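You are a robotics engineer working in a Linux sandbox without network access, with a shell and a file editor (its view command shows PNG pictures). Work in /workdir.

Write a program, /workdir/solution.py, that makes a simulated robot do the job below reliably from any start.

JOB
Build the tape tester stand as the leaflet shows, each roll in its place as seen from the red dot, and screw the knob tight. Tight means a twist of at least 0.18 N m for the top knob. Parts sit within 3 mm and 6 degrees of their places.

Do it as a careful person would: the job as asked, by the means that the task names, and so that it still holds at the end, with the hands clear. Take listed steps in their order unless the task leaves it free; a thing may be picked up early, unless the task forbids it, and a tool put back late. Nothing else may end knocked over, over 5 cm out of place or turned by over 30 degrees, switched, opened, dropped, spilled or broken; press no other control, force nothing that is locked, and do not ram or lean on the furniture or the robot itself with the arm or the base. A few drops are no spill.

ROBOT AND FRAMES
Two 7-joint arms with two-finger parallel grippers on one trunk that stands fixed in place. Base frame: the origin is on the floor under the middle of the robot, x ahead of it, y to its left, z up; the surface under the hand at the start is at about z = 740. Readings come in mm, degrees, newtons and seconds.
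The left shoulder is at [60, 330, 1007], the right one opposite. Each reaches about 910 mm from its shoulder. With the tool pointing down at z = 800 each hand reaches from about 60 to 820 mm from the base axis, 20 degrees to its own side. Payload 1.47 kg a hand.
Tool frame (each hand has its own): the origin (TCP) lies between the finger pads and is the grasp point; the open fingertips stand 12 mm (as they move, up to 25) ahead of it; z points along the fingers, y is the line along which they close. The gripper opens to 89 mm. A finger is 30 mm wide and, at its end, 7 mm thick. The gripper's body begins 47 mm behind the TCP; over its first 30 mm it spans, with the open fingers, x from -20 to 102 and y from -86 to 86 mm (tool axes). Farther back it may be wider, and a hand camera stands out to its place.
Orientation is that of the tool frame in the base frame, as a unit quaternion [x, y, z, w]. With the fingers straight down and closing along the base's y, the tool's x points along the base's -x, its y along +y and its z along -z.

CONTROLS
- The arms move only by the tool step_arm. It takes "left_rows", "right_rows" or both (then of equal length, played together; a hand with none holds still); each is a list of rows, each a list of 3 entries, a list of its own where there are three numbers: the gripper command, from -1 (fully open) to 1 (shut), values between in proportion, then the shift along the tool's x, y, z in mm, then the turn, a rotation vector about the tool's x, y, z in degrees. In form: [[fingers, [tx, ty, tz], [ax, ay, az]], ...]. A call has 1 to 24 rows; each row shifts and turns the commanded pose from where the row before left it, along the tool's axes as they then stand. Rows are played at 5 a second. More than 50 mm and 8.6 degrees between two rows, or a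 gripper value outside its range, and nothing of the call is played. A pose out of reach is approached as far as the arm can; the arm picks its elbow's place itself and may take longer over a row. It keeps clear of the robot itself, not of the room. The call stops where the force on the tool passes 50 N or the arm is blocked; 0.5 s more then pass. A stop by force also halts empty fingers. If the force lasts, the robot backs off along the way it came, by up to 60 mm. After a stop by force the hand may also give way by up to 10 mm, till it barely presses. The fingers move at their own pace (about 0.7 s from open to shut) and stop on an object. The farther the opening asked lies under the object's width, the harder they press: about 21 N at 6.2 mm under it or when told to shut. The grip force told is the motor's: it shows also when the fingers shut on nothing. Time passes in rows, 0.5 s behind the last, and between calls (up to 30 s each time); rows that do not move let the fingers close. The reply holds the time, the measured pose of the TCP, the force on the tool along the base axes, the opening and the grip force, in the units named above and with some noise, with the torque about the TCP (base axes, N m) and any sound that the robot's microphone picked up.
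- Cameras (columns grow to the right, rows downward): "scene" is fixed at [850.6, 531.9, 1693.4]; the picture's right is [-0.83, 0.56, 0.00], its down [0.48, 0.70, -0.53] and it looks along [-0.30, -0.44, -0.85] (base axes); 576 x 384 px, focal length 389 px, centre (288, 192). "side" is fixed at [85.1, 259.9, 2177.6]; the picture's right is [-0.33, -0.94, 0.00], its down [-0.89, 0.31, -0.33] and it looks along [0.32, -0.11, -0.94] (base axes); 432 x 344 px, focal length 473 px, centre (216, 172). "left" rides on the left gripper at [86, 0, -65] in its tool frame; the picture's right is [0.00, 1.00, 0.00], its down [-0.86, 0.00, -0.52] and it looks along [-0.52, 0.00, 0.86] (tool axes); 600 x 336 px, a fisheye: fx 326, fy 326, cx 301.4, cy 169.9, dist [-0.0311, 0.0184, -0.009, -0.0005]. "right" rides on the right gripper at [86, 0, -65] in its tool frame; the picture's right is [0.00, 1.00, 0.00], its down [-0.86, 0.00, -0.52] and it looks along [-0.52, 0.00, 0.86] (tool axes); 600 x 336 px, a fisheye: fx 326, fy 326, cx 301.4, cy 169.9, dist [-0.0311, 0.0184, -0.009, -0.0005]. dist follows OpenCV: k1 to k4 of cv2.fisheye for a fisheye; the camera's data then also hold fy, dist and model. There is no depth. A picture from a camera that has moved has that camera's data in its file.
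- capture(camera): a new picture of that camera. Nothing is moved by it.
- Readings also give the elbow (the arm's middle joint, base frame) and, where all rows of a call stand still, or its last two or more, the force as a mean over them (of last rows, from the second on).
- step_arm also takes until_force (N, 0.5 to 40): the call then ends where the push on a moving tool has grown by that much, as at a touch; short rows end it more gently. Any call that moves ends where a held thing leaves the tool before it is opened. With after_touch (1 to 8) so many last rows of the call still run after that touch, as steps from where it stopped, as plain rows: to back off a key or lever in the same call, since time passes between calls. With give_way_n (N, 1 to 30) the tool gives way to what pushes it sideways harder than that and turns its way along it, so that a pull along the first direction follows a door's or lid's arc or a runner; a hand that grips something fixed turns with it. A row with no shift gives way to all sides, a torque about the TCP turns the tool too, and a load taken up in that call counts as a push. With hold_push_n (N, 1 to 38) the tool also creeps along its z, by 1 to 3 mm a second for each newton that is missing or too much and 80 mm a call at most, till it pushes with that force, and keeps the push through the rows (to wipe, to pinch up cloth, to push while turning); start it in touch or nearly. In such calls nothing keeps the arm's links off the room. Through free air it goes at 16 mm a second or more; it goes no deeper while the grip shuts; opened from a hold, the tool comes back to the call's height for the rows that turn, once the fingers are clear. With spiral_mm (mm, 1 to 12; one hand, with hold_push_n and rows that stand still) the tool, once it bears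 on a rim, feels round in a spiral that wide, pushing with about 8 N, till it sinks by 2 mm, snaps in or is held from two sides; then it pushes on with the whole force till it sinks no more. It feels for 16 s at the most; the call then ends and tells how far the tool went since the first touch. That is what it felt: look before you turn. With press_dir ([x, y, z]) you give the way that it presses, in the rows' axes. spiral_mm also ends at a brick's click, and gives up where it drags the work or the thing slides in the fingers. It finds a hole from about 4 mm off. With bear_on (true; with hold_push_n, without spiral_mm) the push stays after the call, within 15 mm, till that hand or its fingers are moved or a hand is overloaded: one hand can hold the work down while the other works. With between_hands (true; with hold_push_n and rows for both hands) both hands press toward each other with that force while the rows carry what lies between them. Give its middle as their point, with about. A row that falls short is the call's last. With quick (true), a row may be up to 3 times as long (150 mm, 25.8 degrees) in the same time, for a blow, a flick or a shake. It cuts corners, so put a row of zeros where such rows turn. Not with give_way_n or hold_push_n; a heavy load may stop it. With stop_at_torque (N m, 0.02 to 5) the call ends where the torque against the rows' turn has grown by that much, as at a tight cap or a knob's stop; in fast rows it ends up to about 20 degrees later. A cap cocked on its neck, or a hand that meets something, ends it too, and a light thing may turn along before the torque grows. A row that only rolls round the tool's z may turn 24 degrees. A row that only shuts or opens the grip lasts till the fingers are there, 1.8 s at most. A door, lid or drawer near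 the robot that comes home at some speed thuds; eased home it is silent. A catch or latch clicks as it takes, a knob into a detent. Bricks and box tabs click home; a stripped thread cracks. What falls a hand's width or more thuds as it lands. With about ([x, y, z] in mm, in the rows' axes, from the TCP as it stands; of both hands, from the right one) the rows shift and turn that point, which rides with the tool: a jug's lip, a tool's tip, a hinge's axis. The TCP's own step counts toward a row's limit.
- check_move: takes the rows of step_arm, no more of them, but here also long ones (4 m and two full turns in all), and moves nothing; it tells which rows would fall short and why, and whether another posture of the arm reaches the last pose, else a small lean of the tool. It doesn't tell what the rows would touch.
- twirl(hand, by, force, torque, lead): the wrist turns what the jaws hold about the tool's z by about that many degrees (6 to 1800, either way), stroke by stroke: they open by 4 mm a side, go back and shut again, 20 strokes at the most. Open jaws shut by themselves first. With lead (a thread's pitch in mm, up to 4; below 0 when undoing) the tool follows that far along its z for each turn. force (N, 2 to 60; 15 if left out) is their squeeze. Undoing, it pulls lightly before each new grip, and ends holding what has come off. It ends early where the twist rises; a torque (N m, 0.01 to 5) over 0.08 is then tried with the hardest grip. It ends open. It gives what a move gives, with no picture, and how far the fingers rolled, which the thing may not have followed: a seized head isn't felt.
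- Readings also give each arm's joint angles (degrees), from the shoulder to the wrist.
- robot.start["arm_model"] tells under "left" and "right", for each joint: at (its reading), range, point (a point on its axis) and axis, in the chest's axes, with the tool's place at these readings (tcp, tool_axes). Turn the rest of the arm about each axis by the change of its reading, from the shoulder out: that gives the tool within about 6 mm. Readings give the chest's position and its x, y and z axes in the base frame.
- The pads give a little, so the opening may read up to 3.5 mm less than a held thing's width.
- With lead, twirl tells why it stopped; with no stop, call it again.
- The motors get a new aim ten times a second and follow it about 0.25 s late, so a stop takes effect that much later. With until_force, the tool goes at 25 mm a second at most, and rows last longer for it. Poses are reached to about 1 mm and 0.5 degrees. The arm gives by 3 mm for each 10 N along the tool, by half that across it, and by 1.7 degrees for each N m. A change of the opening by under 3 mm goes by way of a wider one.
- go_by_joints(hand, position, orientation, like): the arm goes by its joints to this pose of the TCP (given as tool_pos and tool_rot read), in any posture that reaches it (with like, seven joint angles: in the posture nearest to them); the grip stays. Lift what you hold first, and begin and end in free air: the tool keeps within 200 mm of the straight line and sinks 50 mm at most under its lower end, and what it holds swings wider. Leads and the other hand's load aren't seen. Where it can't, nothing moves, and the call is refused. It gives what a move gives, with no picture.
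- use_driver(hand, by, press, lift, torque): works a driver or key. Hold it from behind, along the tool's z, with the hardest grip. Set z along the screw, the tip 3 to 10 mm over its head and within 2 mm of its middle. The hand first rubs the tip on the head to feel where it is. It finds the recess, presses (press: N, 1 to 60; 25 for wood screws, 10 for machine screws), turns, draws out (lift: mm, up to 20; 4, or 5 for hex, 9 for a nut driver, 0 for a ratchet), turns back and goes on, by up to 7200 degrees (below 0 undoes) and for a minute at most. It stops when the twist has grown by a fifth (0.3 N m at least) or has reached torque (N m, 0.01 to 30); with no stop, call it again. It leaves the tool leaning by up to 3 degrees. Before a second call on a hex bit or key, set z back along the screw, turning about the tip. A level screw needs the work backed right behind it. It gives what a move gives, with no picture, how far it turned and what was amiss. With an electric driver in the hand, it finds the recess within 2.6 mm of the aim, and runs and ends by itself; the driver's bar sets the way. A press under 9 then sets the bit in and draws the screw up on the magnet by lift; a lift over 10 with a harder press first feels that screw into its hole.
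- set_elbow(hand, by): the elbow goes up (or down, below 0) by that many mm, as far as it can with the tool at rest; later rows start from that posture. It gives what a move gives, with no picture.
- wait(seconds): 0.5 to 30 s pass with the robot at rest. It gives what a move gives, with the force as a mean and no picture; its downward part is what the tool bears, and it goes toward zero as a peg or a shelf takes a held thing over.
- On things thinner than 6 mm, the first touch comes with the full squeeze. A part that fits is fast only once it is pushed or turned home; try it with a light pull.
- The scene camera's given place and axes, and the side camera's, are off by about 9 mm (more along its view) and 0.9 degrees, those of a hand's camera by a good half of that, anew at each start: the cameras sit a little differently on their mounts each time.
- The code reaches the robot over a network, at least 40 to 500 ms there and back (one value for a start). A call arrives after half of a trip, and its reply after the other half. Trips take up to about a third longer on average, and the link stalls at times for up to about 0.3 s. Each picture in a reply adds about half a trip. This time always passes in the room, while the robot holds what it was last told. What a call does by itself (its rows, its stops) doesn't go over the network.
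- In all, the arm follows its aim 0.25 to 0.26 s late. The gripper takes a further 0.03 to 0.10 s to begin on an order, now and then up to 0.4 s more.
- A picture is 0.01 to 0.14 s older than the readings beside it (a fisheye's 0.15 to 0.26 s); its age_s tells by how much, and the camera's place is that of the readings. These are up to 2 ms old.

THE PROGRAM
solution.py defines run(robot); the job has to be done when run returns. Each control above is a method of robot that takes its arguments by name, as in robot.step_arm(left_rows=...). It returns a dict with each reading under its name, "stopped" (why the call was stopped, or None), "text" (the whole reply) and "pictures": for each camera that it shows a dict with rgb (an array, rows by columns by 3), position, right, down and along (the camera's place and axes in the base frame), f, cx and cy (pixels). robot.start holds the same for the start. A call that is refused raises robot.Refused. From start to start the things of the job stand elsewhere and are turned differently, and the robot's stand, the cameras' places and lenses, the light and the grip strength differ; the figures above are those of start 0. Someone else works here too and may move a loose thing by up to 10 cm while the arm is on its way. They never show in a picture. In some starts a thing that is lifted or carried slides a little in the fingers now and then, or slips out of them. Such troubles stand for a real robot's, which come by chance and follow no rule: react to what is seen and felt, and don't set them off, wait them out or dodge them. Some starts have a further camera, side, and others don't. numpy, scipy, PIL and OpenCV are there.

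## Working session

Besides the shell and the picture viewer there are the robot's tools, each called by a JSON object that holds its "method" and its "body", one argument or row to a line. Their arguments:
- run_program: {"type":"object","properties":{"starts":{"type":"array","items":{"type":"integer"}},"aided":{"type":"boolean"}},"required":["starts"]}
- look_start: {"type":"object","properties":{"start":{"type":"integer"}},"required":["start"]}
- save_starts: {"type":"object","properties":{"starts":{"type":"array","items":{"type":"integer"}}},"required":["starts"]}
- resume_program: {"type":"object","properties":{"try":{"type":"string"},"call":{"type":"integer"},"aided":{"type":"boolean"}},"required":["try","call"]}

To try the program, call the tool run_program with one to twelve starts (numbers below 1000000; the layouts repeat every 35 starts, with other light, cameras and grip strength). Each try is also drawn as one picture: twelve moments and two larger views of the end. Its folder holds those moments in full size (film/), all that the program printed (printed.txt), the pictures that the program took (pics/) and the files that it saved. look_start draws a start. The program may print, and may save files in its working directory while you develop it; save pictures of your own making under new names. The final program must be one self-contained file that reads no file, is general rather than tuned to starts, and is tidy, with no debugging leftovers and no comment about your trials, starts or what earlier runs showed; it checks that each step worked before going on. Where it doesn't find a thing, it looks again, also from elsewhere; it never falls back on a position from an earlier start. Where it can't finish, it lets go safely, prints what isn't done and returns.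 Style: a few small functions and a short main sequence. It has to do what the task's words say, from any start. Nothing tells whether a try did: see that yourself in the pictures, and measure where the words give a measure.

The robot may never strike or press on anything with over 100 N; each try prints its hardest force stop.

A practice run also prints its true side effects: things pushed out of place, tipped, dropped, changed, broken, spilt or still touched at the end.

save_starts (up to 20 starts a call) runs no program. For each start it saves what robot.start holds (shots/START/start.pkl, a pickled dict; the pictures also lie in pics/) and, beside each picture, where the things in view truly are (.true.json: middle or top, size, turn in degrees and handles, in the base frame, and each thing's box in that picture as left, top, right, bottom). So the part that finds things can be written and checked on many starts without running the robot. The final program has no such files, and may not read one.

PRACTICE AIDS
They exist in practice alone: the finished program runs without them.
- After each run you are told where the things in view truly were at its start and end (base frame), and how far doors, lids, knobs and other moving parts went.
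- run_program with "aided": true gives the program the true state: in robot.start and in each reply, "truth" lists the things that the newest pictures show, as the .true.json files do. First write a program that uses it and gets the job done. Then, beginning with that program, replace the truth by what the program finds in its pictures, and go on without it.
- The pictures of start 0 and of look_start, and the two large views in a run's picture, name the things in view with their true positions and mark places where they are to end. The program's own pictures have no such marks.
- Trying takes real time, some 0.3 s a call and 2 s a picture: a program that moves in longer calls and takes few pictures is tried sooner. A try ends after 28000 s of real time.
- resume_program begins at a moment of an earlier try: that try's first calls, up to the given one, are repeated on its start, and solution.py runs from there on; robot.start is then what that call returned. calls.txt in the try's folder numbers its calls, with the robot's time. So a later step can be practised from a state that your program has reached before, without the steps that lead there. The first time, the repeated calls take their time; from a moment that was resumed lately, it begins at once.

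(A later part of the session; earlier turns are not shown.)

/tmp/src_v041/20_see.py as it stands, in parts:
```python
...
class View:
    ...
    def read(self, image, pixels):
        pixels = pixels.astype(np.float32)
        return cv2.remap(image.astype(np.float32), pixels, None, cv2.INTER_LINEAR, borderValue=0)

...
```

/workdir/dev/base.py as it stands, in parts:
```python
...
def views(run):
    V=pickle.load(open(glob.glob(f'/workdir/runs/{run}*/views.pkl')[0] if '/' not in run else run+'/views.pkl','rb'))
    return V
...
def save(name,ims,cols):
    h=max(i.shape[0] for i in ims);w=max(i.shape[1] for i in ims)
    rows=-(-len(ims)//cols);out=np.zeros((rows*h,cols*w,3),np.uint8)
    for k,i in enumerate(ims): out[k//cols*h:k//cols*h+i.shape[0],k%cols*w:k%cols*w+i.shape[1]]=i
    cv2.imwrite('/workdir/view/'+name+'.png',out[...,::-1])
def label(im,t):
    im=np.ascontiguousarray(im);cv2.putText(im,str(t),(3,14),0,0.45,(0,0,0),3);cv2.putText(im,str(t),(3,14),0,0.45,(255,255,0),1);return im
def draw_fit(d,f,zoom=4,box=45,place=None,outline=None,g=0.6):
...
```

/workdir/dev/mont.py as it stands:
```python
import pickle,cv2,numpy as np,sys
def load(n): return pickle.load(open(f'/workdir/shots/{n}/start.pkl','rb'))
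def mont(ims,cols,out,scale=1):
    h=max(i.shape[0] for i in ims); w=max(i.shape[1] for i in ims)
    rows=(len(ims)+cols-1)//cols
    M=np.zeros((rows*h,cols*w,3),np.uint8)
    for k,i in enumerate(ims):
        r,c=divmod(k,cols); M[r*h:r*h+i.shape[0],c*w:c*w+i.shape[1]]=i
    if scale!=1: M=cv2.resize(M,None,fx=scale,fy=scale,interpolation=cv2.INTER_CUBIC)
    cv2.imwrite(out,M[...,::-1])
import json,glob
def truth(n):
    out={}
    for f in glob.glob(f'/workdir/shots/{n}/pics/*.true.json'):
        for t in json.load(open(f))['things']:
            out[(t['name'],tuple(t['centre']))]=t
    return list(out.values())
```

```bash
cd /workdir && cat src/70_job.py src/80_run.py src/90_dev.py dev/x_drop.py /tmp/odds.py
```

```text
# ------------------------------------------------------- looking the table over

CELLS = grid([200, -660], [990, 660], TABLE)
# Turn from the arm's direction, lean, height, and the shift ahead and to the left of the post.
CALIBRATION = ((145, -10, CRUISE, 20, 0), (70, 0, CRUISE, 20, 0), (0, 25, 915, -55, 125), (0, 35, 835, -85, 0),
               (0, 25, 915, -55, -125), (-70, 0, CRUISE, 20, 0))


def survey(hands, round_=0):
    """Pictures of the whole table, by side; each round takes them from somewhat other places."""
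    views = {side: [] for side in hands}
    across = {"left": (290, 190, 390)[round_ % 3], "right": (-250, -320, -150)[round_ % 3]}
    for x, lean in ((480, 15), (610, 22), (745, 27)):
        for side in ("left", "right") if round_ % 3 == 2 else ("right", "left"):
            hands[side].jump(np.array([x, across[side], 1105.0, 0, lean]))
        for side, hand in hands.items():
            views[side].append(hand.look())
    return views


def calibrate(hand, world):
    """Find the camera's true mount, and the foot's place, from several views of the foot."""
    foot, views, places = world.stand.decks[0], [], []
    for turn, lean, height, ahead, left in CALIBRATION:
        yaw = bearing(foot[:3] - shoulder(hand.side)) + turn
        pose = shifted(np.r_[foot[:2], height, yaw, lean], 0, ahead, left)
        if height == CRUISE or comfortable(hand.side, pose):
            hand.travel(world, pose)
            views.append(hand.look())
            place, share = fit(views[-1], RIMS[0], foot, freedom(6, 7))
            if share < 0.5:
                raise Trouble("the foot is not where it was")
            places.append(place)
    yaw = dot_side(views, places)
    places = [fit(view, OUTLINES["foot"], np.r_[place[:5], yaw], freedom(1, 2, 1, 3))[0] for view, place in zip(views, places)]
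    mount, foot, misfit = solve_mount(views, places, hand.mount)
    if misfit > 0.3:
        raise Trouble("the views of the foot disagree")
    hand.mount = mount
    world.stand.move_to(foot)


def get_ready(hands, todo, round_):
    views = survey(hands, round_)
    like = likeness(views["left"] + views["right"], CELLS)
    sureness, leaflet, back = find_leaflet(CELLS, like["edge"])
    feet = peaks(CELLS, like["foot"] * (CELLS[..., 0] < leaflet[0]), 0.55, 200)
    if not feet or sureness < 0.4:
        raise Trouble("the foot or the leaflet is not in sight")
    world = World(Stand([np.r_[feet[0], 0, 0, 0]]), todo, leaflet=leaflet, back=back)
    try:
        for side in ("right", "left"):
            calibrate(engage(hands, world, side), world)
            for view in views[side]:
                view.set_mount(hands[side].mount)
    except Trouble:
        engage(hands, world, None)
        raise
    take_stock(world, views["left"] + views["right"])
    return world


def take_stock(world, views):
    suspects = suspects_on(world.stand, views)
    for view, shelf in product(views, world.stand.decks[1:]):
        view.hide(np.vstack([circle(shelf[:3] + h * UP, 69.0, 24) for h in (0, 40)]))
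    like = likeness(views, CELLS)
    sureness, leaflet, back = find_leaflet(CELLS, like["edge"])
    if sureness > 0.6:
        world.leaflet, world.back = leaflet, back
    find_fallen(world, suspects + find_parts(world, views, CELLS, like))


def look_again(hands, world, round_):
    """Find the stand and the parts anew; while one is missing, also from elsewhere."""
    stand = world.stand
    engage(hands, world, None)
    for hand in hands.values():
        hand.grip(89)
    for further in range(3):
        views = sum(survey(hands, round_ + further).values(), [])
        find_stand(best_views(views, stand.decks[-1][:3])[0], stand)
        stand.knob = knob_on_stud(stand, views) if world.wanted == ["knob"] else None
        if stand.knob is None:
            take_stock(world, views)
        if stand.knob or len(world.loose) == len(world.todo):
            return


# ------------------------------------------------------- taking and placing

def sight(hand, world, part, afresh=False):
    """Measure the part; afresh, also find out how it lies."""
    view = hand.look()
    seen, share = measure(view, part)
    if afresh and KINDS[part.kind].rests and (share < 0.6 or part.kind == "knob"):
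        seen, share, _ = identify(world, [view, *part.views], part)
    elif part.kind == "peg" and share < 0.45:
        seen, share = measure(view, part, whole=True)
    if share < 0.33:
        raise Trouble(f"the {part.name} is not where it was")
    part.place = seen.place


def pick(hand, world, part, grasp, tip_by):
    """Look at the part from just above and again between the fingers, then shut them on it and lift it.

    Tells whether it lay as thought; if not, it stays where it is."""
    thought, (opening, width) = replace(part), part.openings(grasp[3])
    hand.rise(world)
    hand.grip(opening)
    hand.travel(world, shifted(grasp, 45))
    sight(hand, world, part, afresh=True)
    if attitude(part.place)[:, 2] @ attitude(thought.place)[:, 2] < 0.98:
        return False
    thought, grasp = replace(part), grasp + np.r_[part.spot() - thought.spot(), 0, 0]
    if clearance(hand.side, grasp, hand_balls(opening, width), world.blocks(part)) < -1:
        return False
    hand.creep(shifted(grasp, 40))
    hand.creep(grasp, 5)
    sight(hand, world, part)
    if norm(part.spot() - thought.spot()) > 4 + 3 * bool(part.tilt()):
        raise Trouble(f"the {part.name} has shifted")
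    hold = replace(hold_on(part, hand.pose, tip_by), lean=grasp[4] + tip_by)
    hand.grip(0)
    if abs(hand.width - width) > 3 + 2 * bool(part.tilt()):
        hand.grip(opening)
        raise Trouble(f"the fingers did not get the {part.name}")
    hand.hold = hold
    world.loose.remove(part)
    hand.glide(shifted(hand.aim, 45), 10)
    return True


def check_hold(hand, view):
    """Measure how the part sits in the fingers. Gives how far it has slid."""
    hold, guess = hand.hold, hand.hold.place(hand.pose)
    ahead, left = heading(hand.pose[3]), heading(hand.pose[3] + 90)
    ways = np.array([[*ahead, 0, 0, 0], [*left, 0, 0, 0], [*UP, 0, 0, 0], [0, 0, 0, *-left], [0, 0, 0, *UP]])
    count = 4 + (hold.kind == "shelf")
    firm, slid = (fit(view, OUTLINES[hold.kind], guess, (np.c_[spread] * ways)[:count])
                  for spread in ([0.3, 0.1, 0.6, 0.05, 0.5], [3, 0.3, 4, 6, 1]))
    place, share = slid if firm[1] < min(0.6, slid[1] - 0.15) else firm
    if share < 0.3:
        raise Trouble(f"the {hold.kind} sits askew in the fingers")
    offset = (place[:3] - hand.pose[:3]) @ tool_axes(hand.pose)
    tilt = dot(place[3:6], -left)
    hand.hold = replace(hold, offset=offset, lean=hand.pose[4] - tilt if abs(tilt) > 1.5 else hold.lean, twist=place[5] - hand.pose[3])
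    return norm(offset - hold.offset) + abs(hand.hold.lean - hold.lean)


def let_go(hand):
    width, hand.hold = hand.hold.width, None
    hand.grip(width + 10)
    with suppress(Trouble):
        hand.glide(shifted(hand.aim, 35), 8)


def set_down(hand, world, chance=0.0):
    """Stand the part in the hand on a free piece of table."""
    pose = free_spot(world, hand.side, hand.hold, chance)
    hand.travel(world, shifted(pose, 30))
    hand.glide(shifted(pose, -12), 3, until_force=3)
    place = hand.hold.place(hand.pose)
    place[2] = TABLE
    let_go(hand)
    return place


def make_room(world, stray):
    """Give up the seated peg nearest to a fallen part, so that it is cleared off and put in anew."""
    stand = world.stand
    index = min(stand.pegs[stand.tier], key=lambda k: norm(stand.seat("peg", k)[:3] - stray.spot()))
    stand.pegs[stand.tier].remove(index)
    world.loose.append(Part("peg", stand.seat("peg", index), "peg"))
    world.todo.insert(1, ("peg", index))


def choose(hands, world, round_):
    """A way to take the next step's part, and its seat if it can go straight there.

    What has fallen onto the stand, or is in the way, is cleared off first. Late rounds pass over the best ways."""
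    (name, index), stand = world.todo[0], world.stand
    busy = max(hands, key=lambda side: norm((hands[side].aim - PARKED[side])[:3]))
    strays = [part for part in world.loose if part.on_stand()]
    parts = strays or [part for part in world.loose if part.name == name]
    if not parts:
        raise Trouble(f"no {name} is in sight")
    neighbours = [part for part in world.loose if part not in parts and norm(part.spot() - parts[0].spot()) < 70]
    straight = [] if strays else [(parts, stand.seat(parts[0].kind, index))]
    for group, seat in straight + [(parts, None), (neighbours, None)]:
        ways = [(*way, part, seat) for part in group for way in plans(world, part, seat, busy)]
        ways = sorted(ways, key=lambda way: way[0])[:20]
        ways.sort(key=lambda way: way[0] + tightness(world, way[1], way[2], way[4]))
        if ways:
            return ways[max(round_ - 2, 0) % len(ways)][1:]
    if strays and name == "peg" and stand.pegs[stand.tier]:
        make_room(world, strays[0])
        return choose(hands, world, round_)
    raise Trouble(f"no hand can get at the {parts[0].name}")


def fetch(hands, world, round_):
    """Take up the next step's part so that it can go to its seat, by way of the table if need be."""
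    for _ in range(12):
        side, grasp, tip_by, part, seat = choose(hands, world, round_)
        hand = engage(hands, world, side)
        if pick(hand, world, part, grasp, tip_by):
            if seat is not None:
                return hand
            world.loose.append(Part(part.kind, set_down(hand, world), part.name))
    raise Trouble(f"the {part.name} can't be taken so that it fits")


def lookout(hand, stand, yaw, lean):
    """A high pose from which the camera sees the stand past whatever the hand holds."""
    deck = stand.decks[-1]
    pose = np.r_[deck[:2], CRUISE, yaw, lean]
    eye = tool_axes(pose) @ LENS
    back = dot(eye, heading(yaw)) - (CRUISE + eye[2] - deck[2] - 20) * np.tan(np.radians(24 - lean))
    aside = 175 if hand.hold and hand.hold.kind == "shelf" else 0
    choices = [shifted(pose, 0, -np.clip(back, -80, 140), s * aside) for s in (1, -1)]
    return min(choices, key=lambda p: norm(p[:3] - shoulder(hand.side)) + 1000 * (not comfortable(hand.side, p)))


def line_up(hand, world, index):
    """Bring the part to just over its seat, measuring both as it goes. Gives the seat."""
    stand, kind = world.stand, hand.hold.kind
    for _ in range(4):
        yaw = placing_yaw(world, hand.side, hand.hold, stand.seat(kind, index))
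        hand.travel(world, lookout(hand, stand, yaw, hand.hold.lean))
        view = hand.look()
        if check_hold(hand, view) + find_stand(view, stand) < 5:
            break
    seat = stand.seat(kind, index)
    if kind == "shelf":
        yaw += wrap(4 * (seat[5] - hand.hold.twist - yaw)) / 4
    if kind == "roll":
        peg, share = fit(view, OUTLINES["peg"], seat - [0, 0, 10, 0, 0, 0], freedom(0.3))
        seat[:2] = peg[:2] if share > 0.5 else seat[:2]
    gap = KINDS[kind].travel + 7
    hand.travel(world, shifted(hand.hold.pose(seat, yaw), gap))
    view = hand.look()
    check_hold(hand, view)
    if kind != "shelf":
        deck, share = fit(view, stand.outline(), stand.decks[-1], freedom(0.4, yaw=0.4))
        if share < 0.2:
            raise Trouble("the stand is not where it was")
        seat[:2] += (deck - stand.decks[-1])[:2]
    lag = (hand.pose - hand.aim) * [0.7, 0.7, 0, 0, 0]
    hand.creep(shifted(hand.hold.pose(seat, yaw), gap - 2) - lag)
    return seat


def push_home(hand, seat):
    """Lower the part to its seat, feeling round for the way in if it catches. Tells whether it is home."""
    home = hand.hold.pose(seat, 0.0)[2]
    for attempt in range(4):
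        if attempt == 2:
            hand.play([hand.aim] * 3, hold_push_n=8, spiral_mm=2.5, press_dir=(-UP @ tool_axes(hand.aim)).tolist())
            hand.aim = hand.pose.copy()
        hand.glide(np.r_[hand.aim[:2], home - 4, hand.aim[3:]], 2, until_force=6)
        if hand.pose[2] - home < 2.5:
            return True
    return False


def insert(hand, world, index):
    kind = hand.hold.kind
    for _ in range(3):
        seat = line_up(hand, world, index)
        if push_home(hand, seat):
            return
        hand.glide(shifted(hand.hold.pose(np.r_[hand.hold.place(hand.pose)[:2], seat[2]], hand.aim[3]), KINDS[kind].travel + 12), 4)
    raise Trouble(f"the {kind} does not go in")


def seat_part(hand, world, index):
    """Put the part in, let go of it, and see that it is there. One that slips over its seat may have dropped in."""
    stand, kind = world.stand, hand.hold.kind
    try:
        insert(hand, world, index)
        guess, least, leeway = np.r_[hand.hold.place(hand.pose)[:2], stand.seat(kind, index)[2:]], 0.35, 8
        let_go(hand)
    except Slip:
        guess, least, leeway = stand.seat(kind, index), 0.55, 3
        if norm((hand.pose - guess[:5])[:2]) > 55:
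            raise
    place, share = fit(hand.look(), OUTLINES[kind], guess, freedom(1, 1, yaw=2 * (kind == "shelf")))
    if share < least or norm((place - guess)[:3]) > leeway:
        raise Trouble(f"the {kind} is not seen in its place")
    if kind == "shelf":
        stand.decks = [np.r_[place[:2], TABLE, place[3:]], place]
    else:
        (stand.pegs if kind == "peg" else stand.rolls)[stand.tier].append(index)


def reach_round(hands, world, kind, place, tips):
    """Bring the nearer hand's open fingers round a part on the post."""
    hand = engage(hands, world, "left" if place[1] > 0 else "right")
    hand.rise(world)
    hand.grip(KINDS[kind].width + 13)
    hand.travel(world, planned_hold(kind, 0.0, tips).pose(place, bearing(place[:3] - shoulder(hand.side))))
    return hand


def square_shelf(hands, world):
    """The shelf has some play on the post. If the work on it has turned it, turn it back."""
    stand = world.stand
    for _ in range(3):
        foot, shelf = stand.decks
        if not 1.3 < abs(foot[5] - shelf[5]) < 6:
            return
        hand = reach_round(hands, world, "shelf", shelf, 45)
        hand.grip(0)
        hand.roll(foot[5] - shelf[5], 1)
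        hand.grip(KINDS["shelf"].width + 13)
        hand.travel(world, lookout(hand, stand, hand.aim[3], 0.0))
        find_stand(hand.look(), stand)


def start_thread(hand, world):
    """Set the knob on the stud and turn it under a light push, till a light pull does not lift it."""
    for _ in range(3):
        seat = line_up(hand, world, 0)
        if hand.hold.lean:
            raise Trouble("the knob sits askew in the fingers")
        hand.glide(hand.hold.pose(seat, hand.aim[3]), 1.5, until_force=2)
        hand.roll(-STROKE, 13, hold_push_n=5, stop_at_torque=0.2)
        hand.play([shifted(hand.aim, 3)])
        if not hand.play([shifted(hand.aim, up) for up in np.arange(0.7, 16, 0.7)], until_force=4):
            return
        hand.jump(hand.pose * [1, 1, 1, 1, 0])
    raise Trouble("the knob does not take the thread")


def wind_back(hand, knob):
    """Let go of the knob, see where it is, and turn back round that place for a new stroke."""
    hand.hold = None
    hand.grip(KINDS["knob"].width + 13)
    knob.place, share = fit(hand.look(), OUTLINES["knob"], knob.place, freedom(2, 2))
    if share < 0.4:
        raise Trouble("the knob is not on the stud")
    hand.jump(planned_hold("knob", 0.0, 6).pose(knob.place, hand.aim[3]))
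    hand.roll(STROKE / 2 - turn_of(hand.side, hand.aim), 23)


def twist(hand, knob, by, step, push, torque):
    """One stroke, pressing with that part of the squeeze so that the stand stays put. Tells whether the torque was reached."""
    hand.grip(0)
    if abs(hand.width - KINDS["knob"].width) > 4:
        raise Trouble("the knob is not between the fingers")
    reached = not hand.roll(-by, step, hold_push_n=push * hand.squeeze, stop_at_torque=torque)
    wind_back(hand, knob)
    return reached


def screw_knob(hands, world, round_):
    """Put the knob on the stud, unless it is there already, and screw it tight."""
    stand = world.stand
    if not round_:
        square_shelf(hands, world)
    if stand.knob is None:
        hand = fetch(hands, world, round_)
        start_thread(hand, world)
        stand.knob = Part("knob", hand.hold.place(hand.pose), "knob")
    else:
        hand = reach_round(hands, world, "knob", stand.knob.place, 6)
    knob, seat = stand.knob, stand.seat("knob", 0)
    wind_back(hand, knob)
    if not any(twist(hand, knob, STROKE, 15, 0.2, 0.15) and twist(hand, knob, 48, 2, 0.32, 0.24) for _ in range(14)):
        raise Trouble("the knob does not get tight")
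    twist(hand, knob, 24, 2, 0.32, 0.32)
    if knob.place[2] - seat[2] > 3.5:
        raise Trouble("the knob is not down on the shelf")


# ----------------------------------------------------------------- the job

def tier_steps(tier):
    return [("peg", index) for index in range(4)] + [(name, index) for index, name in enumerate(TIERS[tier])]


STEPS = tier_steps(0) + [("shelf", 0)] + tier_steps(1) + [("knob", 0)]


def persist(action, tries):
    """Run the action, which is told the number of its round, till it works."""
    for round_ in range(tries):
        try:
            return action(round_)
        except Trouble as trouble:
            print(f"Setback: {trouble}.")
    raise Trouble("it did not work out")


def free_hands(hands, world, round_):
    for hand in hands.values():
        if hand.hold:
            set_down(hand, world, 20.0 * (round_ > 1))


def do_step(hands, world, round_):
    name, index = world.todo[0]
    if round_:
        free_hands(hands, world, round_)
        look_again(hands, world, round_ - 1)
    if name == "knob":
        screw_knob(hands, world, round_)
    else:
        seat_part(fetch(hands, world, round_), world, index)
    del world.todo[0]


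def run(robot):
    hands = {side: Hand(robot, side) for side in SIGN}
    todo, world = list(STEPS), None
    try:
        world = persist(partial(get_ready, hands, todo), 4)
        while todo:
            persist(partial(do_step, hands, world), 10)
        print("The stand is built and the knob is tight.")
    except Trouble:
        print("Not done:", ", ".join(name for name, _ in todo))
    if world:
        with suppress(Trouble):
            persist(partial(free_hands, hands, world), 5)
            engage(hands, world, None)


# ---- development logging (not part of the final program)
import pickle as _pk, sys as _sys, time as _time, traceback as _tb
np.set_printoptions(suppress=True, precision=2, linewidth=220)
_LOG = open("log.txt", "w"); _V = []; _N = [0]; _ST = {}
def _log(*a): print(*a, file=_LOG, flush=True)
def _wrap(name, show, owner=None):
    f = getattr(owner, name) if owner else globals()[name]
    def g(*a, **k):
        r = f(*a, **k); show(r, *a, **k); return r
    setattr(owner, name, g) if owner else globals().__setitem__(name, g)
_call = Hand.call
def _c(self, control, **a):
    _N[0] += 1; aim = self.aim.copy()
    try: return _call(self, control, **a)
    finally:
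        r = self.reply; s = self.side; e = self.pose - aim; e[3] = wrap(e[3]); e *= control != "go_by_joints"
        o = {k: v for k, v in a.items() if k not in (s + "_rows", "hand", "position", "like", "orientation", "press_dir", "seconds")}
        extra = [l for l in r.get("text", "").split("\n") if l and not l.startswith(("left_", "right_", "chest", "time", "stopped", "truth")) and "joints allow a turn" not in l]
        _log(f"#{_N[0]} {r['time_s']} {s[0]} {control[:4]} {o or ''} at {self.pose.round(1)} e {e[:3].round(1)} w {self.width}/{self.squeeze} F {r[s+'_force']}" + (f" T {r[s+'_torque']}" if control == "twirl" or "stop_at_torque" in a else ""), ("TOUCH" if "changed by as much" in (r["stopped"] or "") else (r["stopped"] or "")[:300]), str(extra)[:400] if extra else "")
Hand.call = _c
def _look(v, hand):
    _N[0] += 1; v.n = len(_V)
    _V.append(dict(pic=v.picture, tcp=v.tcp, mount=hand.mount, grey=hand.grey, side=hand.side, pose=hand.pose, call=_N[0], fits=[], hold=hand.hold and vars(hand.hold)))
_wrap("look", _look, Hand)
def _fit(r, view, outline, guess, free):
    who = _sys._getframe(2).f_code.co_name; who = _sys._getframe(3).f_code.co_name if who in ("measure", "<genexpr>") else who
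    _V[view.n]["fits"].append(dict(who=who, outline=outline.astype(np.float32), guess=guess.copy(), free=free, place=r[0].copy(), share=r[1]))
    if who != "find_parts": _log(f"   fit v{view.n} {who} {r[0].round(1)} d {r[0] - guess} q {r[1]:.2f}")
_wrap("fit", _fit)
_wrap("solve_mount", lambda r, *a: _log("   mount", *r))
_wrap("take_stock", lambda r, w, v: _log("STOCK", w.leaflet, w.back, [(p.name, *p.place[:3].round().astype(int).tolist(), *([round(p.tilt()), round(p.place[5])] if p.tilt() else [])) for p in w.loose]))
_wrap("choose", lambda r, *a: (r[3].tilt() or r[4] is None) and _log("VIA", r[0], r[1].round(), "tip_by", round(r[2]), r[3].name, r[3].spot().round(), round(r[3].tilt())))
_wrap("identify", lambda r, w, v, p: (r[0].tilt() or r[0].on_stand()) and _log("TIPPED", p.name, r[0].spot().round(), round(r[0].tilt()), round(r[0].place[5]), round(r[1], 2), round(r[2], 2), len(v)))
_wrap("make_room", lambda r, w, p: _log("VIA make room", w.todo[1]))
_wrap("find_stand", lambda r, *a: r > 3 and _log("MOVED stand", r))
_wrap("check_hold", lambda r, h, v: r > 2 and _log("SLID", r, h.hold))
_ds = do_step
def do_step(hands, world, round_):
    name, index = world.todo[0]
    _log(f"STEP {name} {index} round {round_} call {_N[0]}"); _ST[_N[0]] = _pk.dumps(dict(
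        hands={s: {k: (vars(v) if isinstance(v, Hold) else v) for k, v in vars(h).items() if k not in ("robot", "reply")} for s, h in hands.items()},
        stand={**vars(world.stand), "knob": None}, loose=[{**vars(p), "views": ()} for p in world.loose], world={k: v for k, v in vars(world).items() if k not in ("stand", "loose")}, step=(name, index)))
    _ds(hands, world, round_)
_ti = Trouble.__init__
def _t(self, *a): _log("TROUBLE", *a); _ti(self, *a)
Trouble.__init__ = _t
_run = run
def run(robot):
    t = _time.time()
    try: _run(robot)
    except SystemExit: pass
    except BaseException: _log(_tb.format_exc()); print(_tb.format_exc()[-700:])
    _log("END real", round(_time.time() - t), "cpu", round(_time.process_time()))
    _pk.dump(_V, open("views.pkl", "wb")); _pk.dump(_ST, open("states.pkl", "wb"))

# dev: let go of parts on the way to their seats, to practise the recovery
_P = DROP_ODDS; _R = []; _dropped = defaultdict(int)
_tr = Hand.travel
def _travel(self, world, goal):
    if not _R: _R.append(np.random.default_rng(int(1000 * abs(world.stand.decks[0][0]))))
    rng, step = _R[0], len(world.todo)
    if self.hold and _sys._getframe(1).f_code.co_name == "line_up" and _dropped[step] < 1:
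        low = goal[2] < CRUISE
        if rng.uniform() < _P.get(self.hold.kind, 0) * (0.65 if low else 0.35):
            _dropped[step] += 1
            if low:
                goal = np.array(goal); goal[2] += rng.uniform() * (CRUISE - 3 - goal[2]); goal[:2] += rng.normal(size=2) * 3
            _tr(self, world, goal); _log("VIA LETGO", self.hold.kind, self.pose.round(), "call", _N[0])
            self.grip(self.hold.width + 8); self.grip(0)
    _tr(self, world, goal)
Hand.travel = _travel
DROP_ODDS = {"peg": 0.55, "knob": 0.9}
```

```bash
cd /workdir && for s in 13 23; do echo "=== $s"; grep -nE 'LETGO|^VIA|TROUBLE|TIPPED|^STEP|seat_part' runs/042_start$s/log.txt | cut -c1-190 | head -90; done
```

```text
=== 13
65:STEP peg 0 round 0 call 59
81:VIA LETGO peg [540.  28. 985. -20.  12.] call 74
84:TROUBLE the peg has left the fingers
87:   fit v16 seat_part [496.3   0.3 754.5   0.    0.    0. ] d [-5.29  0.03  0.52  0.    0.    0.  ] q 0.15
88:TROUBLE the peg is not seen in its place
89:STEP peg 0 round 1 call 79
140:   fit v27 seat_part [501.4   0.4 753.3   0.    0.    0. ] d [-0.05  0.18 -0.69  0.    0.    0.  ] q 1.00
141:STEP peg 1 round 0 call 130
158:VIA LETGO peg [526. -28. 985.  70.  25.] call 146
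161:TROUBLE the peg has left the fingers
164:   fit v30 seat_part [568.7 -15.9 753.5   0.    0.    0. ] d [-1.72  3.15 -0.5   0.    0.    0.  ] q 0.75
165:TROUBLE the peg is not seen in its place
166:STEP peg 1 round 1 call 151
188:TIPPED peg [526. -23. 763.] 0 0 0.86 0.13 3
190:VIA right [532. -29. 807. 130.  43.] tip_by 0 peg [526. -23. 763.] 0
241:   fit v43 seat_part [571.7 -19.1 752.2   0.    0.    0. ] d [-0.41  0.17 -1.81  0.    0.    0.  ] q 0.93
242:STEP peg 2 round 0 call 221
268:VIA LETGO peg [ 592.   58.  858. -110.   25.] call 244
271:TROUBLE the peg has left the fingers
274:   fit v47 seat_part [587.9  47.5 753.6   0.    0.    0. ] d [-2.33 -3.18 -0.36  0.    0.    0.  ] q 0.15
275:TROUBLE the peg is not seen in its place
276:STEP peg 2 round 1 call 249
298:TIPPED peg [596.  18. 764.] 89 97 0.96 0.27 3
300:VIA left [596.  15. 801. 277. -27.] tip_by 73 peg [596.  18. 764.] 89
354:   fit v60 seat_part [591.1  51.  753.3   0.    0.    0. ] d [ 0.24  0.04 -0.73  0.    0.    0.  ] q 1.00
355:STEP peg 3 round 0 call 322
372:VIA LETGO peg [513. 116. 985. -70.  35.] call 338
375:TROUBLE the peg has left the fingers
378:   fit v63 seat_part [521.2  71.  754.3   0.    0.    0. ] d [0.37 1.26 0.29 0.   0.   0.  ] q 1.00
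379:STEP yellow 0 round 0 call 343
413:   fit v68 seat_part [502.6   0.9 764.2   0.    0.    0. ] d [ 0.02 -0.    0.17  0.    0.    0.  ] q 0.74
414:STEP green 1 round 0 call 372
446:   fit v73 seat_part [571.6 -20.6 763.6   0.    0.    0. ] d [ 0.11 -0.2  -0.43  0.    0.    0.  ] q 0.98
447:STEP blue 2 round 0 call 399
482:   fit v78 seat_part [590.   51.8 763.2   0.    0.    0. ] d [-0.19 -0.22 -0.75  0.    0.    0.  ] q 0.81
483:STEP red 3 round 0 call 429
516:   fit v83 seat_part [523.9  65.3 763.6   0.    0.    0. ] d [-0.08  0.09 -0.37  0.    0.    0.  ] q 0.98
517:STEP shelf 0 round 0 call 457
547:   fit v88 seat_part [546.7  25.3 833.7   0.    0.  164.3] d [ 0.    0.38 -0.3   0.    0.   -0.03] q 0.78
548:STEP peg 0 round 0 call 484
563:VIA LETGO peg [527.   9. 985.  40.  12.] call 498
566:TROUBLE the peg has left the fingers
569:   fit v91 seat_part [508.9   4.7 838.5   0.    0.    0. ] d [ 0.36  0.82 -0.2   0.    0.    0.  ] q 0.18
570:TROUBLE the peg is not seen in its place
571:STEP peg 0 round 1 call 503
622:   fit v102 seat_part [507.7   3.9 837.2   0.    0.    0. ] d [-0.14  0.25 -1.48  0.    0.    0.  ] q 0.89
623:STEP peg 1 round 0 call 554
639:VIA LETGO peg [511.  67. 985. -50.  25.] call 569
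642:TROUBLE the peg has left the fingers
644:STEP peg 1 round 1 call 572
665:TIPPED peg [514.  64. 849.] 0 0 1.0 0.29 3
669:TIPPED peg [407. -88. 739.] 88 37 0.93 0.34 3
701:   fit v115 seat_part [567.8 -11.  835.6   0.    0.    0. ] d [-0.69  0.92 -3.12  0.    0.    0.  ] q 0.81
702:STEP peg 2 round 0 call 621
716:TIPPED peg [469.  79. 739.] 89 40 0.66 0.18 1
717:VIA left [400. -93. 776. 217. -27.] tip_by 74 peg [407. -88. 739.] 88
756:VIA LETGO peg [496.   7. 985.  20.  25.] call 669
759:TROUBLE the peg has left the fingers
761:STEP peg 2 round 1 call 672
782:TIPPED peg [514.  64. 850.] 0 0 1.0 0.23 3
784:VIA left [511.  73. 894. 290.  43.] tip_by 0 peg [514.  64. 850.] 0
834:   fit v133 seat_part [584.   46.4 835.7   0.    0.    0. ] d [-1.    0.03 -3.03  0.    0.    0.  ] q 1.00
835:STEP peg 3 round 0 call 740
848:TIPPED peg [469.  79. 739.] 89 40 0.95 0.29 1
849:VIA right [457.  92. 774. 310.  57.] tip_by 0 peg [469.  79. 739.] 89
877:TIPPED peg [418. -79. 739.] 88 60 0.98 0.28 1
878:VIA left [414. -86. 776. 240. -19.] tip_by 73 peg [418. -79. 739.] 88
932:   fit v144 seat_part [525.1  63.6 838.    0.    0.    0. ] d [-0.24 -0.47 -0.67  0.    0.    0.  ] q 0.96
933:STEP orange 0 round 0 call 823
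966:   fit v149 seat_part [509.    4.3 848.5   0.    0.    0. ] d [-0.08  0.04 -0.24  0.    0.    0.  ] q 0.76
967:STEP teal 1 round 0 call 851
998:   fit v154 seat_part [568.6 -14.5 849.    0.    0.    0. ] d [-0.07 -0.02  0.31  0.    0.    0.  ] q 0.82
999:STEP purple 2 round 0 call 877
1031:   fit v159 seat_part [585.2  47.3 848.7   0.    0.    0. ] d [-0.25 -0.16 -0.04  0.    0.    0.  ] q 0.88
1032:STEP pink 3 round 0 call 904
1065:   fit v164 seat_part [524.8  64.2 849.3   0.    0.    0. ] d [ 0.28 -0.27  0.64  0.    0.    0.  ] q 0.69
1066:STEP knob 0 round 0 call 932
=== 23
64:STEP peg 0 round 0 call 58
80:VIA LETGO peg [474. -59. 985.  -0.  25.] call 73
83:TROUBLE the peg has left the fingers
86:   fit v16 seat_part [491.1 -89.7 753.9   0.    0.    0. ] d [ 0.55  0.9  -0.12  0.    0.    0.  ] q 0.13
87:TROUBLE the peg is not seen in its place
88:STEP peg 0 round 1 call 78
110:TIPPED peg [484. -89. 754.] 45 175 0.82 0.3 3
112:VIA left [474. -88. 803. 355.  37.] tip_by -45 peg [484. -89. 754.] 45
165:   fit v29 seat_part [490.4 -91.  752.6   0.    0.    0. ] d [-0.48  0.08 -1.37  0.    0.    0.  ] q 1.00
166:STEP peg 1 round 0 call 150
201:   fit v34 seat_part [ 561.6 -100.6  751.8    0.     0.     0. ] d [-0.29 -0.17 -2.18  0.    0.    0.  ] q 1.00
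202:STEP peg 2 round 0 call 181
225:VIA LETGO peg [566. -27. 927. -90.  25.] call 201
228:TROUBLE the peg has left the fingers
231:   fit v38 seat_part [569.9 -32.  752.8   0.    0.    0. ] d [-0.84 -4.44 -1.21  0.    0.    0.  ] q 0.71
232:TROUBLE the peg is not seen in its place
233:STEP peg 2 round 1 call 206
255:TIPPED peg [437. 225. 740.] 90 117 1.0 0.34 3
288:   fit v49 seat_part [570.2 -28.6 752.7   0.    0.    0. ] d [-0.16  0.32 -1.28  0.    0.    0.  ] q 0.92
289:STEP peg 3 round 0 call 257
321:   fit v54 seat_part [498.6 -19.4 753.7   0.    0.    0. ] d [-0.31  0.21 -0.27  0.    0.    0.  ] q 1.00
322:STEP yellow 0 round 0 call 285
358:   fit v59 seat_part [490.4 -91.1 763.7   0.    0.    0. ] d [ 0.19 -0.18 -0.35  0.    0.    0.  ] q 0.69
359:STEP green 1 round 0 call 316
391:   fit v64 seat_part [563.  -99.3 763.6   0.    0.    0. ] d [ 0.06 -0.01 -0.45  0.    0.    0.  ] q 0.74
392:STEP blue 2 round 0 call 343
425:   fit v69 seat_part [570.4 -27.4 763.7   0.    0.    0. ] d [ 0.13 -0.37 -0.28  0.    0.    0.  ] q 0.74
426:STEP red 3 round 0 call 371
460:   fit v74 seat_part [499.7 -17.9 763.7   0.    0.    0. ] d [-0.11  0.03 -0.34  0.    0.    0.  ] q 0.74
461:STEP shelf 0 round 0 call 400
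468:TROUBLE the shelf is not where it was
469:STEP shelf 0 round 1 call 406
491:TIPPED peg [437. 226. 739.] 88 116 1.0 0.34 3
523:   fit v86 seat_part [531.  -59.9 833.8   0.    0.  173.3] d [ 0.06 -0.06 -0.17  0.    0.    0.08] q 0.80
524:STEP peg 0 round 0 call 457
555:   fit v91 seat_part [496.9 -86.6 838.3   0.    0.    0. ] d [ 0.07  0.18 -0.53  0.    0.    0.  ] q 1.00
556:STEP peg 1 round 0 call 484
572:VIA LETGO peg [489. -24. 984. -40.  25.] call 499
575:TROUBLE the peg has left the fingers
577:STEP peg 1 round 1 call 502
599:TIPPED peg [453. -58. 849.] 91 81 0.3 0.07 3
603:TIPPED peg [437. 225. 739.] 89 117 1.0 0.34 3
616:TIPPED peg [433.  20. 739.] 89 125 0.95 0.26 1
648:   fit v105 seat_part [558.1 -92.  835.7   0.    0.    0. ] d [-0.24  0.35 -3.14  0.    0.    0.  ] q 0.89
649:STEP peg 2 round 0 call 561
650:VIA right [444. 212. 774. 117.  57.] tip_by -91 peg [437. 225. 739.] 89
702:   fit v112 seat_part [562.6 -32.9 836.9   0.    0.    0. ] d [-1.6  -0.21 -1.91  0.    0.    0.  ] q 0.61
703:STEP peg 3 round 0 call 609
704:VIA right [424.  33. 774. 305.  57.] tip_by -89 peg [433.  20. 739.] 89
747:VIA LETGO peg [498. -21. 980. -40.  25.] call 649
750:TROUBLE the peg has left the fingers
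753:   fit v118 seat_part [504.7 -26.6 838.4   0.    0.    0. ] d [ 1.96 -1.6  -0.42  0.    0.    0.  ] q 0.75
754:STEP orange 0 round 0 call 654
786:   fit v123 seat_part [496.8 -87.  848.5   0.    0.    0. ] d [ 0.18  0.15 -0.32  0.    0.    0.  ] q 0.77
787:STEP teal 1 round 0 call 681
820:   fit v128 seat_part [558.  -91.3 848.6   0.    0.    0. ] d [ 0.07  0.25 -0.18  0.    0.    0.  ] q 0.77
821:STEP purple 2 round 0 call 709
853:   fit v133 seat_part [564.3 -31.2 848.7   0.    0.    0. ] d [-0.25  0.19 -0.13  0.    0.    0.  ] q 0.78
854:STEP pink 3 round 0 call 736
943:TROUBLE the roll does not go in
944:STEP pink 3 round 1 call 803
1059:TROUBLE the roll does not go in
1060:STEP pink 3 round 2 call 900
1176:TROUBLE the roll does not go in
1177:STEP pink 3 round 3 call 998
1290:TROUBLE the roll does not go in
1291:STEP pink 3 round 4 call 1093
1392:TROUBLE the roll does not go in
1393:STEP pink 3 round 5 call 1182
1495:TROUBLE the roll does not go in
1496:STEP pink 3 round 6 call 1272
1607:TROUBLE the roll does not go in
1608:STEP pink 3 round 7 call 1367
1724:TROUBLE the roll does not go in
1725:STEP pink 3 round 8 call 1465
1840:TROUBLE the roll does not go in
1841:STEP pink 3 round 9 call 1562
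1954:TROUBLE the roll does not go in
1955:TROUBLE it did not work out
```

```bash
cd /workdir && ls runs/042_start13 runs/042_start13/film | head -40; cat dev/base.py; cat dev/troubles.py; sed -n 372,380p runs/042_start13/log.txt | cut -c1-220; sed -n 484,517p runs/042_start13/log.txt | cut -c1-200
```

```text
runs/042_start13:
calls.txt
film
film.png
log.txt
pics
printed.txt
solution.py
states.pkl
views.pkl

runs/042_start13/film:
00_0s.png
01_57s.png
02_105s.png
03_200s.png
04_322s.png
05_507s.png
06_708s.png
07_920s.png
08_1133s.png
09_1406s.png
10_1733s.png
11_2112s.png
import sys,time,pickle,glob; sys.path.insert(0,'/workdir/dev')
for f in sorted(glob.glob('/workdir/src/[0-8]*.py')): exec(compile(open(f).read(),f,'exec'))
from mont import *
np.set_printoptions(suppress=True,precision=2,linewidth=200)
def draw(view,items,zoom=3,box=None):
    im=cv2.resize(np.ascontiguousarray(view.picture['rgb']),None,fx=zoom,fy=zoom,interpolation=cv2.INTER_CUBIC)
    allp=[]
    for o,p in items:
        o,_=in_sight(view,o,p)
        px=view.project(placed(o[:,:3],p));allp.append(px)
        for u in px: cv2.circle(im,tuple(np.round((u+.5)*zoom-.5).astype(int)),1,(0,255,255),-1)
    if box:
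        c=np.clip(np.vstack(allp).mean(0),box,[600-box,336-box]).astype(int)
        im=im[(c[1]-box)*zoom:(c[1]+box)*zoom,(c[0]-box)*zoom:(c[0]+box)*zoom]
    return im
def mk(s,m,grey): return View(s['pic'],np.array(s['r'][s['side']+'_tool_pos']),m,grey)
def m0(s): return np.r_[stated_axes(s['pic'])@(s['pic']['position']-s['r'][s['side']+'_tool_pos']),0,0,0]
def views(run):
    V=pickle.load(open(glob.glob(f'/workdir/runs/{run}*/views.pkl')[0] if '/' not in run else run+'/views.pkl','rb'))
    return V
def vw(d): return View(d['pic'],d['tcp'],d['mount'],d['grey'])
def gamma(im,g=0.55): return (255*(im/255.)**g).astype(np.uint8)
def save(name,ims,cols):
    h=max(i.shape[0] for i in ims);w=max(i.shape[1] for i in ims)
    rows=-(-len(ims)//cols);out=np.zeros((rows*h,cols*w,3),np.uint8)
    for k,i in enumerate(ims): out[k//cols*h:k//cols*h+i.shape[0],k%cols*w:k%cols*w+i.shape[1]]=i
    cv2.imwrite('/workdir/view/'+name+'.png',out[...,::-1])
def label(im,t):
    im=np.ascontiguousarray(im);cv2.putText(im,str(t),(3,14),0,0.45,(0,0,0),3);cv2.putText(im,str(t),(3,14),0,0.45,(255,255,0),1);return im
def draw_fit(d,f,zoom=4,box=45,place=None,outline=None,g=0.6):
    v=vw(d);o=f['outline'].astype(float) if outline is None else outline;p=f['place'] if place is None else place
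    im=gamma(cv2.resize(np.ascontiguousarray(v.picture['rgb']),None,fx=zoom,fy=zoom,interpolation=cv2.INTER_CUBIC),g)
    oo,_=in_sight(v,o,p);px=v.project(placed(oo[:,:3],p))
    for u in px: cv2.circle(im,tuple(np.round((u+.5)*zoom-.5).astype(int)),1,(0,255,255),-1)
    if box:
        c=np.clip(px.mean(0) if len(px) else np.array([300,168]),box,[600-box,336-box]).astype(int)
        im=im[(c[1]-box)*zoom:(c[1]+box)*zoom,(c[0]-box)*zoom:(c[0]+box)*zoom]
    return im
def surveys(run):
    """lists of 6 survey views (dicts), in order"""
    V=views(run); out=[]; cur=[]
    for i,d in enumerate(V):
        d['i']=i
        if abs(d['pose'][2]-1105)<4 and abs(wrap(d['pose'][3]))<3 and d['pose'][4]>10:
            cur.append(d)
            if len(cur)==6: out.append(cur); cur=[]
        else: cur=[]
    last={d['side']:d['mount'] for d in V}
    for s in out:
        for d in s: d['mount']=last[d['side']]
    return out
def ortho(vs,cells,h=20):
    tot=0;w=1e-6
    for v in vs:
        px=v.project(cells+h*UP); wt=(unit(v.eye-cells)[...,2]**12*v.read(v.clear,px))[...,None]
        tot=tot+wt*v.read(v.rgb,px); w=w+wt
    return np.clip(tot/w*130,0,255).astype(np.uint8)
def up(im): return np.ascontiguousarray(im[::-1,::-1])
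"""troubles.py RUN_START... [-m regex] [-n max per run]: the last picture before each trouble, with the last fit drawn"""
exec(open('/workdir/dev/base.py').read())
import re,argparse
ap=argparse.ArgumentParser(); ap.add_argument('runs',nargs='+'); ap.add_argument('-m',default='where it was|did not get|shifted|met some'); ap.add_argument('-n',type=int,default=5); ap.add_argument('-s',type=int,default=0); A=ap.parse_args()
ims=[]
for run in A.runs:
    V=views('/workdir/runs/'+run); last=None; got=[]
    for ln,l in enumerate(open(f'/workdir/runs/{run}/log.txt')):
        m=re.match(r'\s+fit v(\d+)',l)
        if m: last=int(m[1])
        if l.startswith('TROUBLE') and re.search(A.m,l): got.append((last,ln+1,l[8:].strip()))
    for k,ln,t in got[A.s:A.s+A.n]:
        d=V[k]; f=max(d['fits'],key=lambda f:f['share']); im=draw_fit(d,f,2,100,g=0.8)
        label(im,f"{run[4:]} v{k} l{ln} q{f['share']:.2f} lean{d['pose'][4]:.0f} {t[4:26]}"); ims.append(im)
save('a',ims,5)
VIA LETGO peg [513. 116. 985. -70.  35.] call 338
#339 685.1 l step  at [512.8 116.6 985.2 -70.1  35.1] e [-0.1  0.   0.2] w 33.8/0.0 F [0.2, 0.4, -0.1]  ['heard: thud']
#341 688.2 l step  at [512.8 116.6 985.1 -70.1  35.1] e [-0.1  0.   0.1] w 36.1/0.1 F [0.2, -0.2, 0.5]  
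TROUBLE the peg has left the fingers
#341 688.2 l step  at [512.8 116.6 985.1 -70.1  35.1] e [-0.1  0.   0.1] w 36.1/0.1 F [0.2, -0.2, 0.5]  
#342 689.5 l wait  at [512.8 116.6 985.2 -70.1  35.1] e [-0.1  0.   0.2] w 36.1/0.1 F [0.1, 0.0, 0.2]  
   fit v63 seat_part [521.2  71.  754.3   0.    0.    0. ] d [0.37 1.26 0.29 0.   0.   0.  ] q 1.00
STEP yellow 0 round 0 call 343
#344 693.6 l go_b  at [ 431.7  357.5 1042.7  -39.9   17.5] e [-0.  0.  0.] w 36.1/0.0 F [0.0, 0.2, -0.2]  
#430 876.5 r step  at [589.   50.2 932.6 159.8  11.9] e [-1.4 -0.1  0.2] w 53.0/0.0 F [-0.2, 0.2, -1.5]  
#431 878.1 r step  at [565.5  32.6 985.4 159.8  12. ] e [-0.5 -0.3  0.4] w 52.4/0.0 F [-0.8, -1.0, -0.7]  
#432 879.4 r step  at [565.4  32.5 987.1 159.8  11.9] e [-0.6 -0.4  2.1] w 60.7/0.1 F [-0.5, 0.0, 0.5]  
#433 881.8 r go_b  at [ 515.3 -115.   985.3   80.    25.2] e [-0. -0.  0.] w 60.7/0.0 F [-0.6, -0.3, 0.0]  
#434 889.4 r step {'until_force': 4} at [ 516.3 -115.2  818.5   80.1   25.1] e [ 0.5 -0.2  0.7] w 60.6/0.1 F [-0.3, 0.2, -0.4]  
#435 890.8 r wait  at [ 516.1 -115.3  818.4   80.1   25.1] e [ 0.3 -0.3  0.6] w 60.6/0.0 F [0.1, -0.2, 0.6]  
   fit v79 sight [ 517.  -113.5  740.     0.     0.    29.1] d [ 0.78 -0.95  0.    0.    0.    0.  ] q 1.00
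#437 892.5 r step {'until_force': 4} at [ 516.9 -115.6  812.8   80.1   25.1] e [0.4 0.3 0. ] w 60.6/0.0 F [-0.2, 0.5, 0.0]  
#438 895.0 r step {'until_force': 4} at [ 516.2 -116.1  773.1   80.1   25.1] e [-0.3 -0.2  0.3] w 60.6/0.1 F [-0.3, -0.1, 0.8]  
#439 896.4 r wait  at [ 516.1 -115.9  773.4   80.1   25.1] e [-0.4  0.   0.6] w 60.6/0.0 F [0.6, 0.1, -0.4]  
   fit v80 sight [ 517.2 -113.4  740.     0.     0.    29.1] d [0.25 0.13 0.   0.   0.   0.  ] q 0.93
#441 899.1 r step  at [ 516.1 -115.9  773.3   80.1   25.1] e [-0.4  0.   0.5] w 42.7/24.8 F [-0.3, -0.1, -0.4]  
#442 901.0 r step  at [ 516.  -116.7  817.8   80.1   25.1] e [-0.5 -0.8  0. ] w 42.7/24.9 F [-0.6, 0.5, 0.1]  
#443 903.8 r step  at [ 515.6 -116.   984.4   80.1   25.1] e [-0.9 -0.1 -0.6] w 42.7/25.0 F [-0.2, -0.3, -0.4]  
#444 906.5 r go_b  at [505.  -35.6 984.8  30.7  25.1] e [-0.  0. -0.] w 42.7/24.3 F [-0.8, -0.6, 0.1]  
#445 909.2 r go_b  at [493.4  45.  984.7 -20.1  25. ] e [-0.  0. -0.] w 42.7/24.6 F [0.1, -0.3, -0.9]  
#446 910.6 r wait  at [493.4  44.8 984.8 -20.1  25. ] e [-0.2  0.4 -0.2] w 42.7/24.8 F [-0.3, 0.4, -0.2]  
   fit v81 check_hold [495.6  43.6 951.   -0.   -0.  -71.1] d [-0.26 -0.27 -0.44 -0.   -0.    0.  ] q 0.87
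   fit v81 check_hold [495.5  43.6 950.9   0.    0.1 -71.1] d [-0.32 -0.3  -0.51  0.03  0.08  0.  ] q 0.91
   fit v81 find_stand [546.   25.5 740.    0.    0.  164.6] d [-0.27  0.2   0.    0.    0.    0.23] q 0.73
   fit v81 line_up [522.3  66.1 754.    0.    0.    0. ] d [ 1.43 -3.52  0.    0.    0.    0.  ] q 0.78
#448 913.0 r go_b  at [520.4  67.7 985.1 -20.1  25. ] e [0. 0. 0.] w 42.7/24.9 F [-0.5, 0.1, -0.1]  
#449 919.9 r step {'until_force': 4} at [519.7  68.4 831.5 -19.9  25. ] e [-0.4  1.1 -1.3] w 42.7/25.1 F [0.3, 0.4, 0.2]  
#450 921.2 r wait  at [519.8  68.4 831.8 -20.1  25. ] e [-0.3  1.1 -1. ] w 42.7/25.1 F [-1.3, -0.6, 0.0]  
   fit v82 check_hold [522.   67.2 797.9   0.    0.  -71.1] d [-0.03 -0.05 -0.06  0.    0.    0.  ] q 0.86
   fit v82 check_hold [521.9  67.2 797.9   0.1   0.2 -71.1] d [-0.11 -0.05 -0.09  0.07  0.18  0.  ] q 0.84
   fit v82 line_up [546.1  25.  740.    0.    0.  164.6] d [ 0.12 -0.46  0.    0.    0.    0.03] q 0.47
#452 923.2 r step {'until_force': 4} at [520.4  67.  830.9 -20.1  25. ] e [-0.1  0.9  0. ] w 42.7/24.9 F [0.6, -0.1, 0.0]  
#453 927.9 r step {'until_force': 6} at [521.7  66.5 797.6 -20.   25.1] e [1.2 0.4 3.7] w 42.7/25.2 F [-1.6, -0.9, 4.9]  
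#454 929.6 r step  at [521.7  66.4 797.6 -20.1  25. ] e [1.2 0.3 3.7] w 53.1/0.1 F [-1.0, -0.4, -1.3]  
#455 931.5 r step  at [522.7  66.  827.7 -20.   25. ] e [ 2.2 -0.1 -1.2] w 53.1/0.2 F [0.7, 0.1, 0.1]  
#456 932.8 r wait  at [522.6  66.2 827.7 -20.1  25. ] e [ 2.1  0.1 -1.2] w 53.1/0.0 F [0.1, -0.3, -0.5]  
   fit v83 seat_part [523.9  65.3 763.6   0.    0.    0. ] d [-0.08  0.09 -0.37  0.    0.    0.  ] q 0.98
STEP shelf 0 round 0 call 457
```

```bash
cd /workdir && cat > /tmp/v1.py <<'E'
exec(open('/workdir/dev/base.py').read())
ims=[]
for run,ks in (('042_start13',(63,81,82,83)),('042_start23',(118,134,136,137))):
    V=views('/workdir/runs/'+run)
    for k in ks:
        d=V[k]; f=d['fits'][-1]
        im=draw_fit(d,f,3,70,g=0.8); label(im,f"{run[4:]} v{k} {f['who']} q{f['share']:.2f}"); ims.append(im)
save('a',ims,4)
E
python /tmp/v1.py
```

```text
(no output)
```

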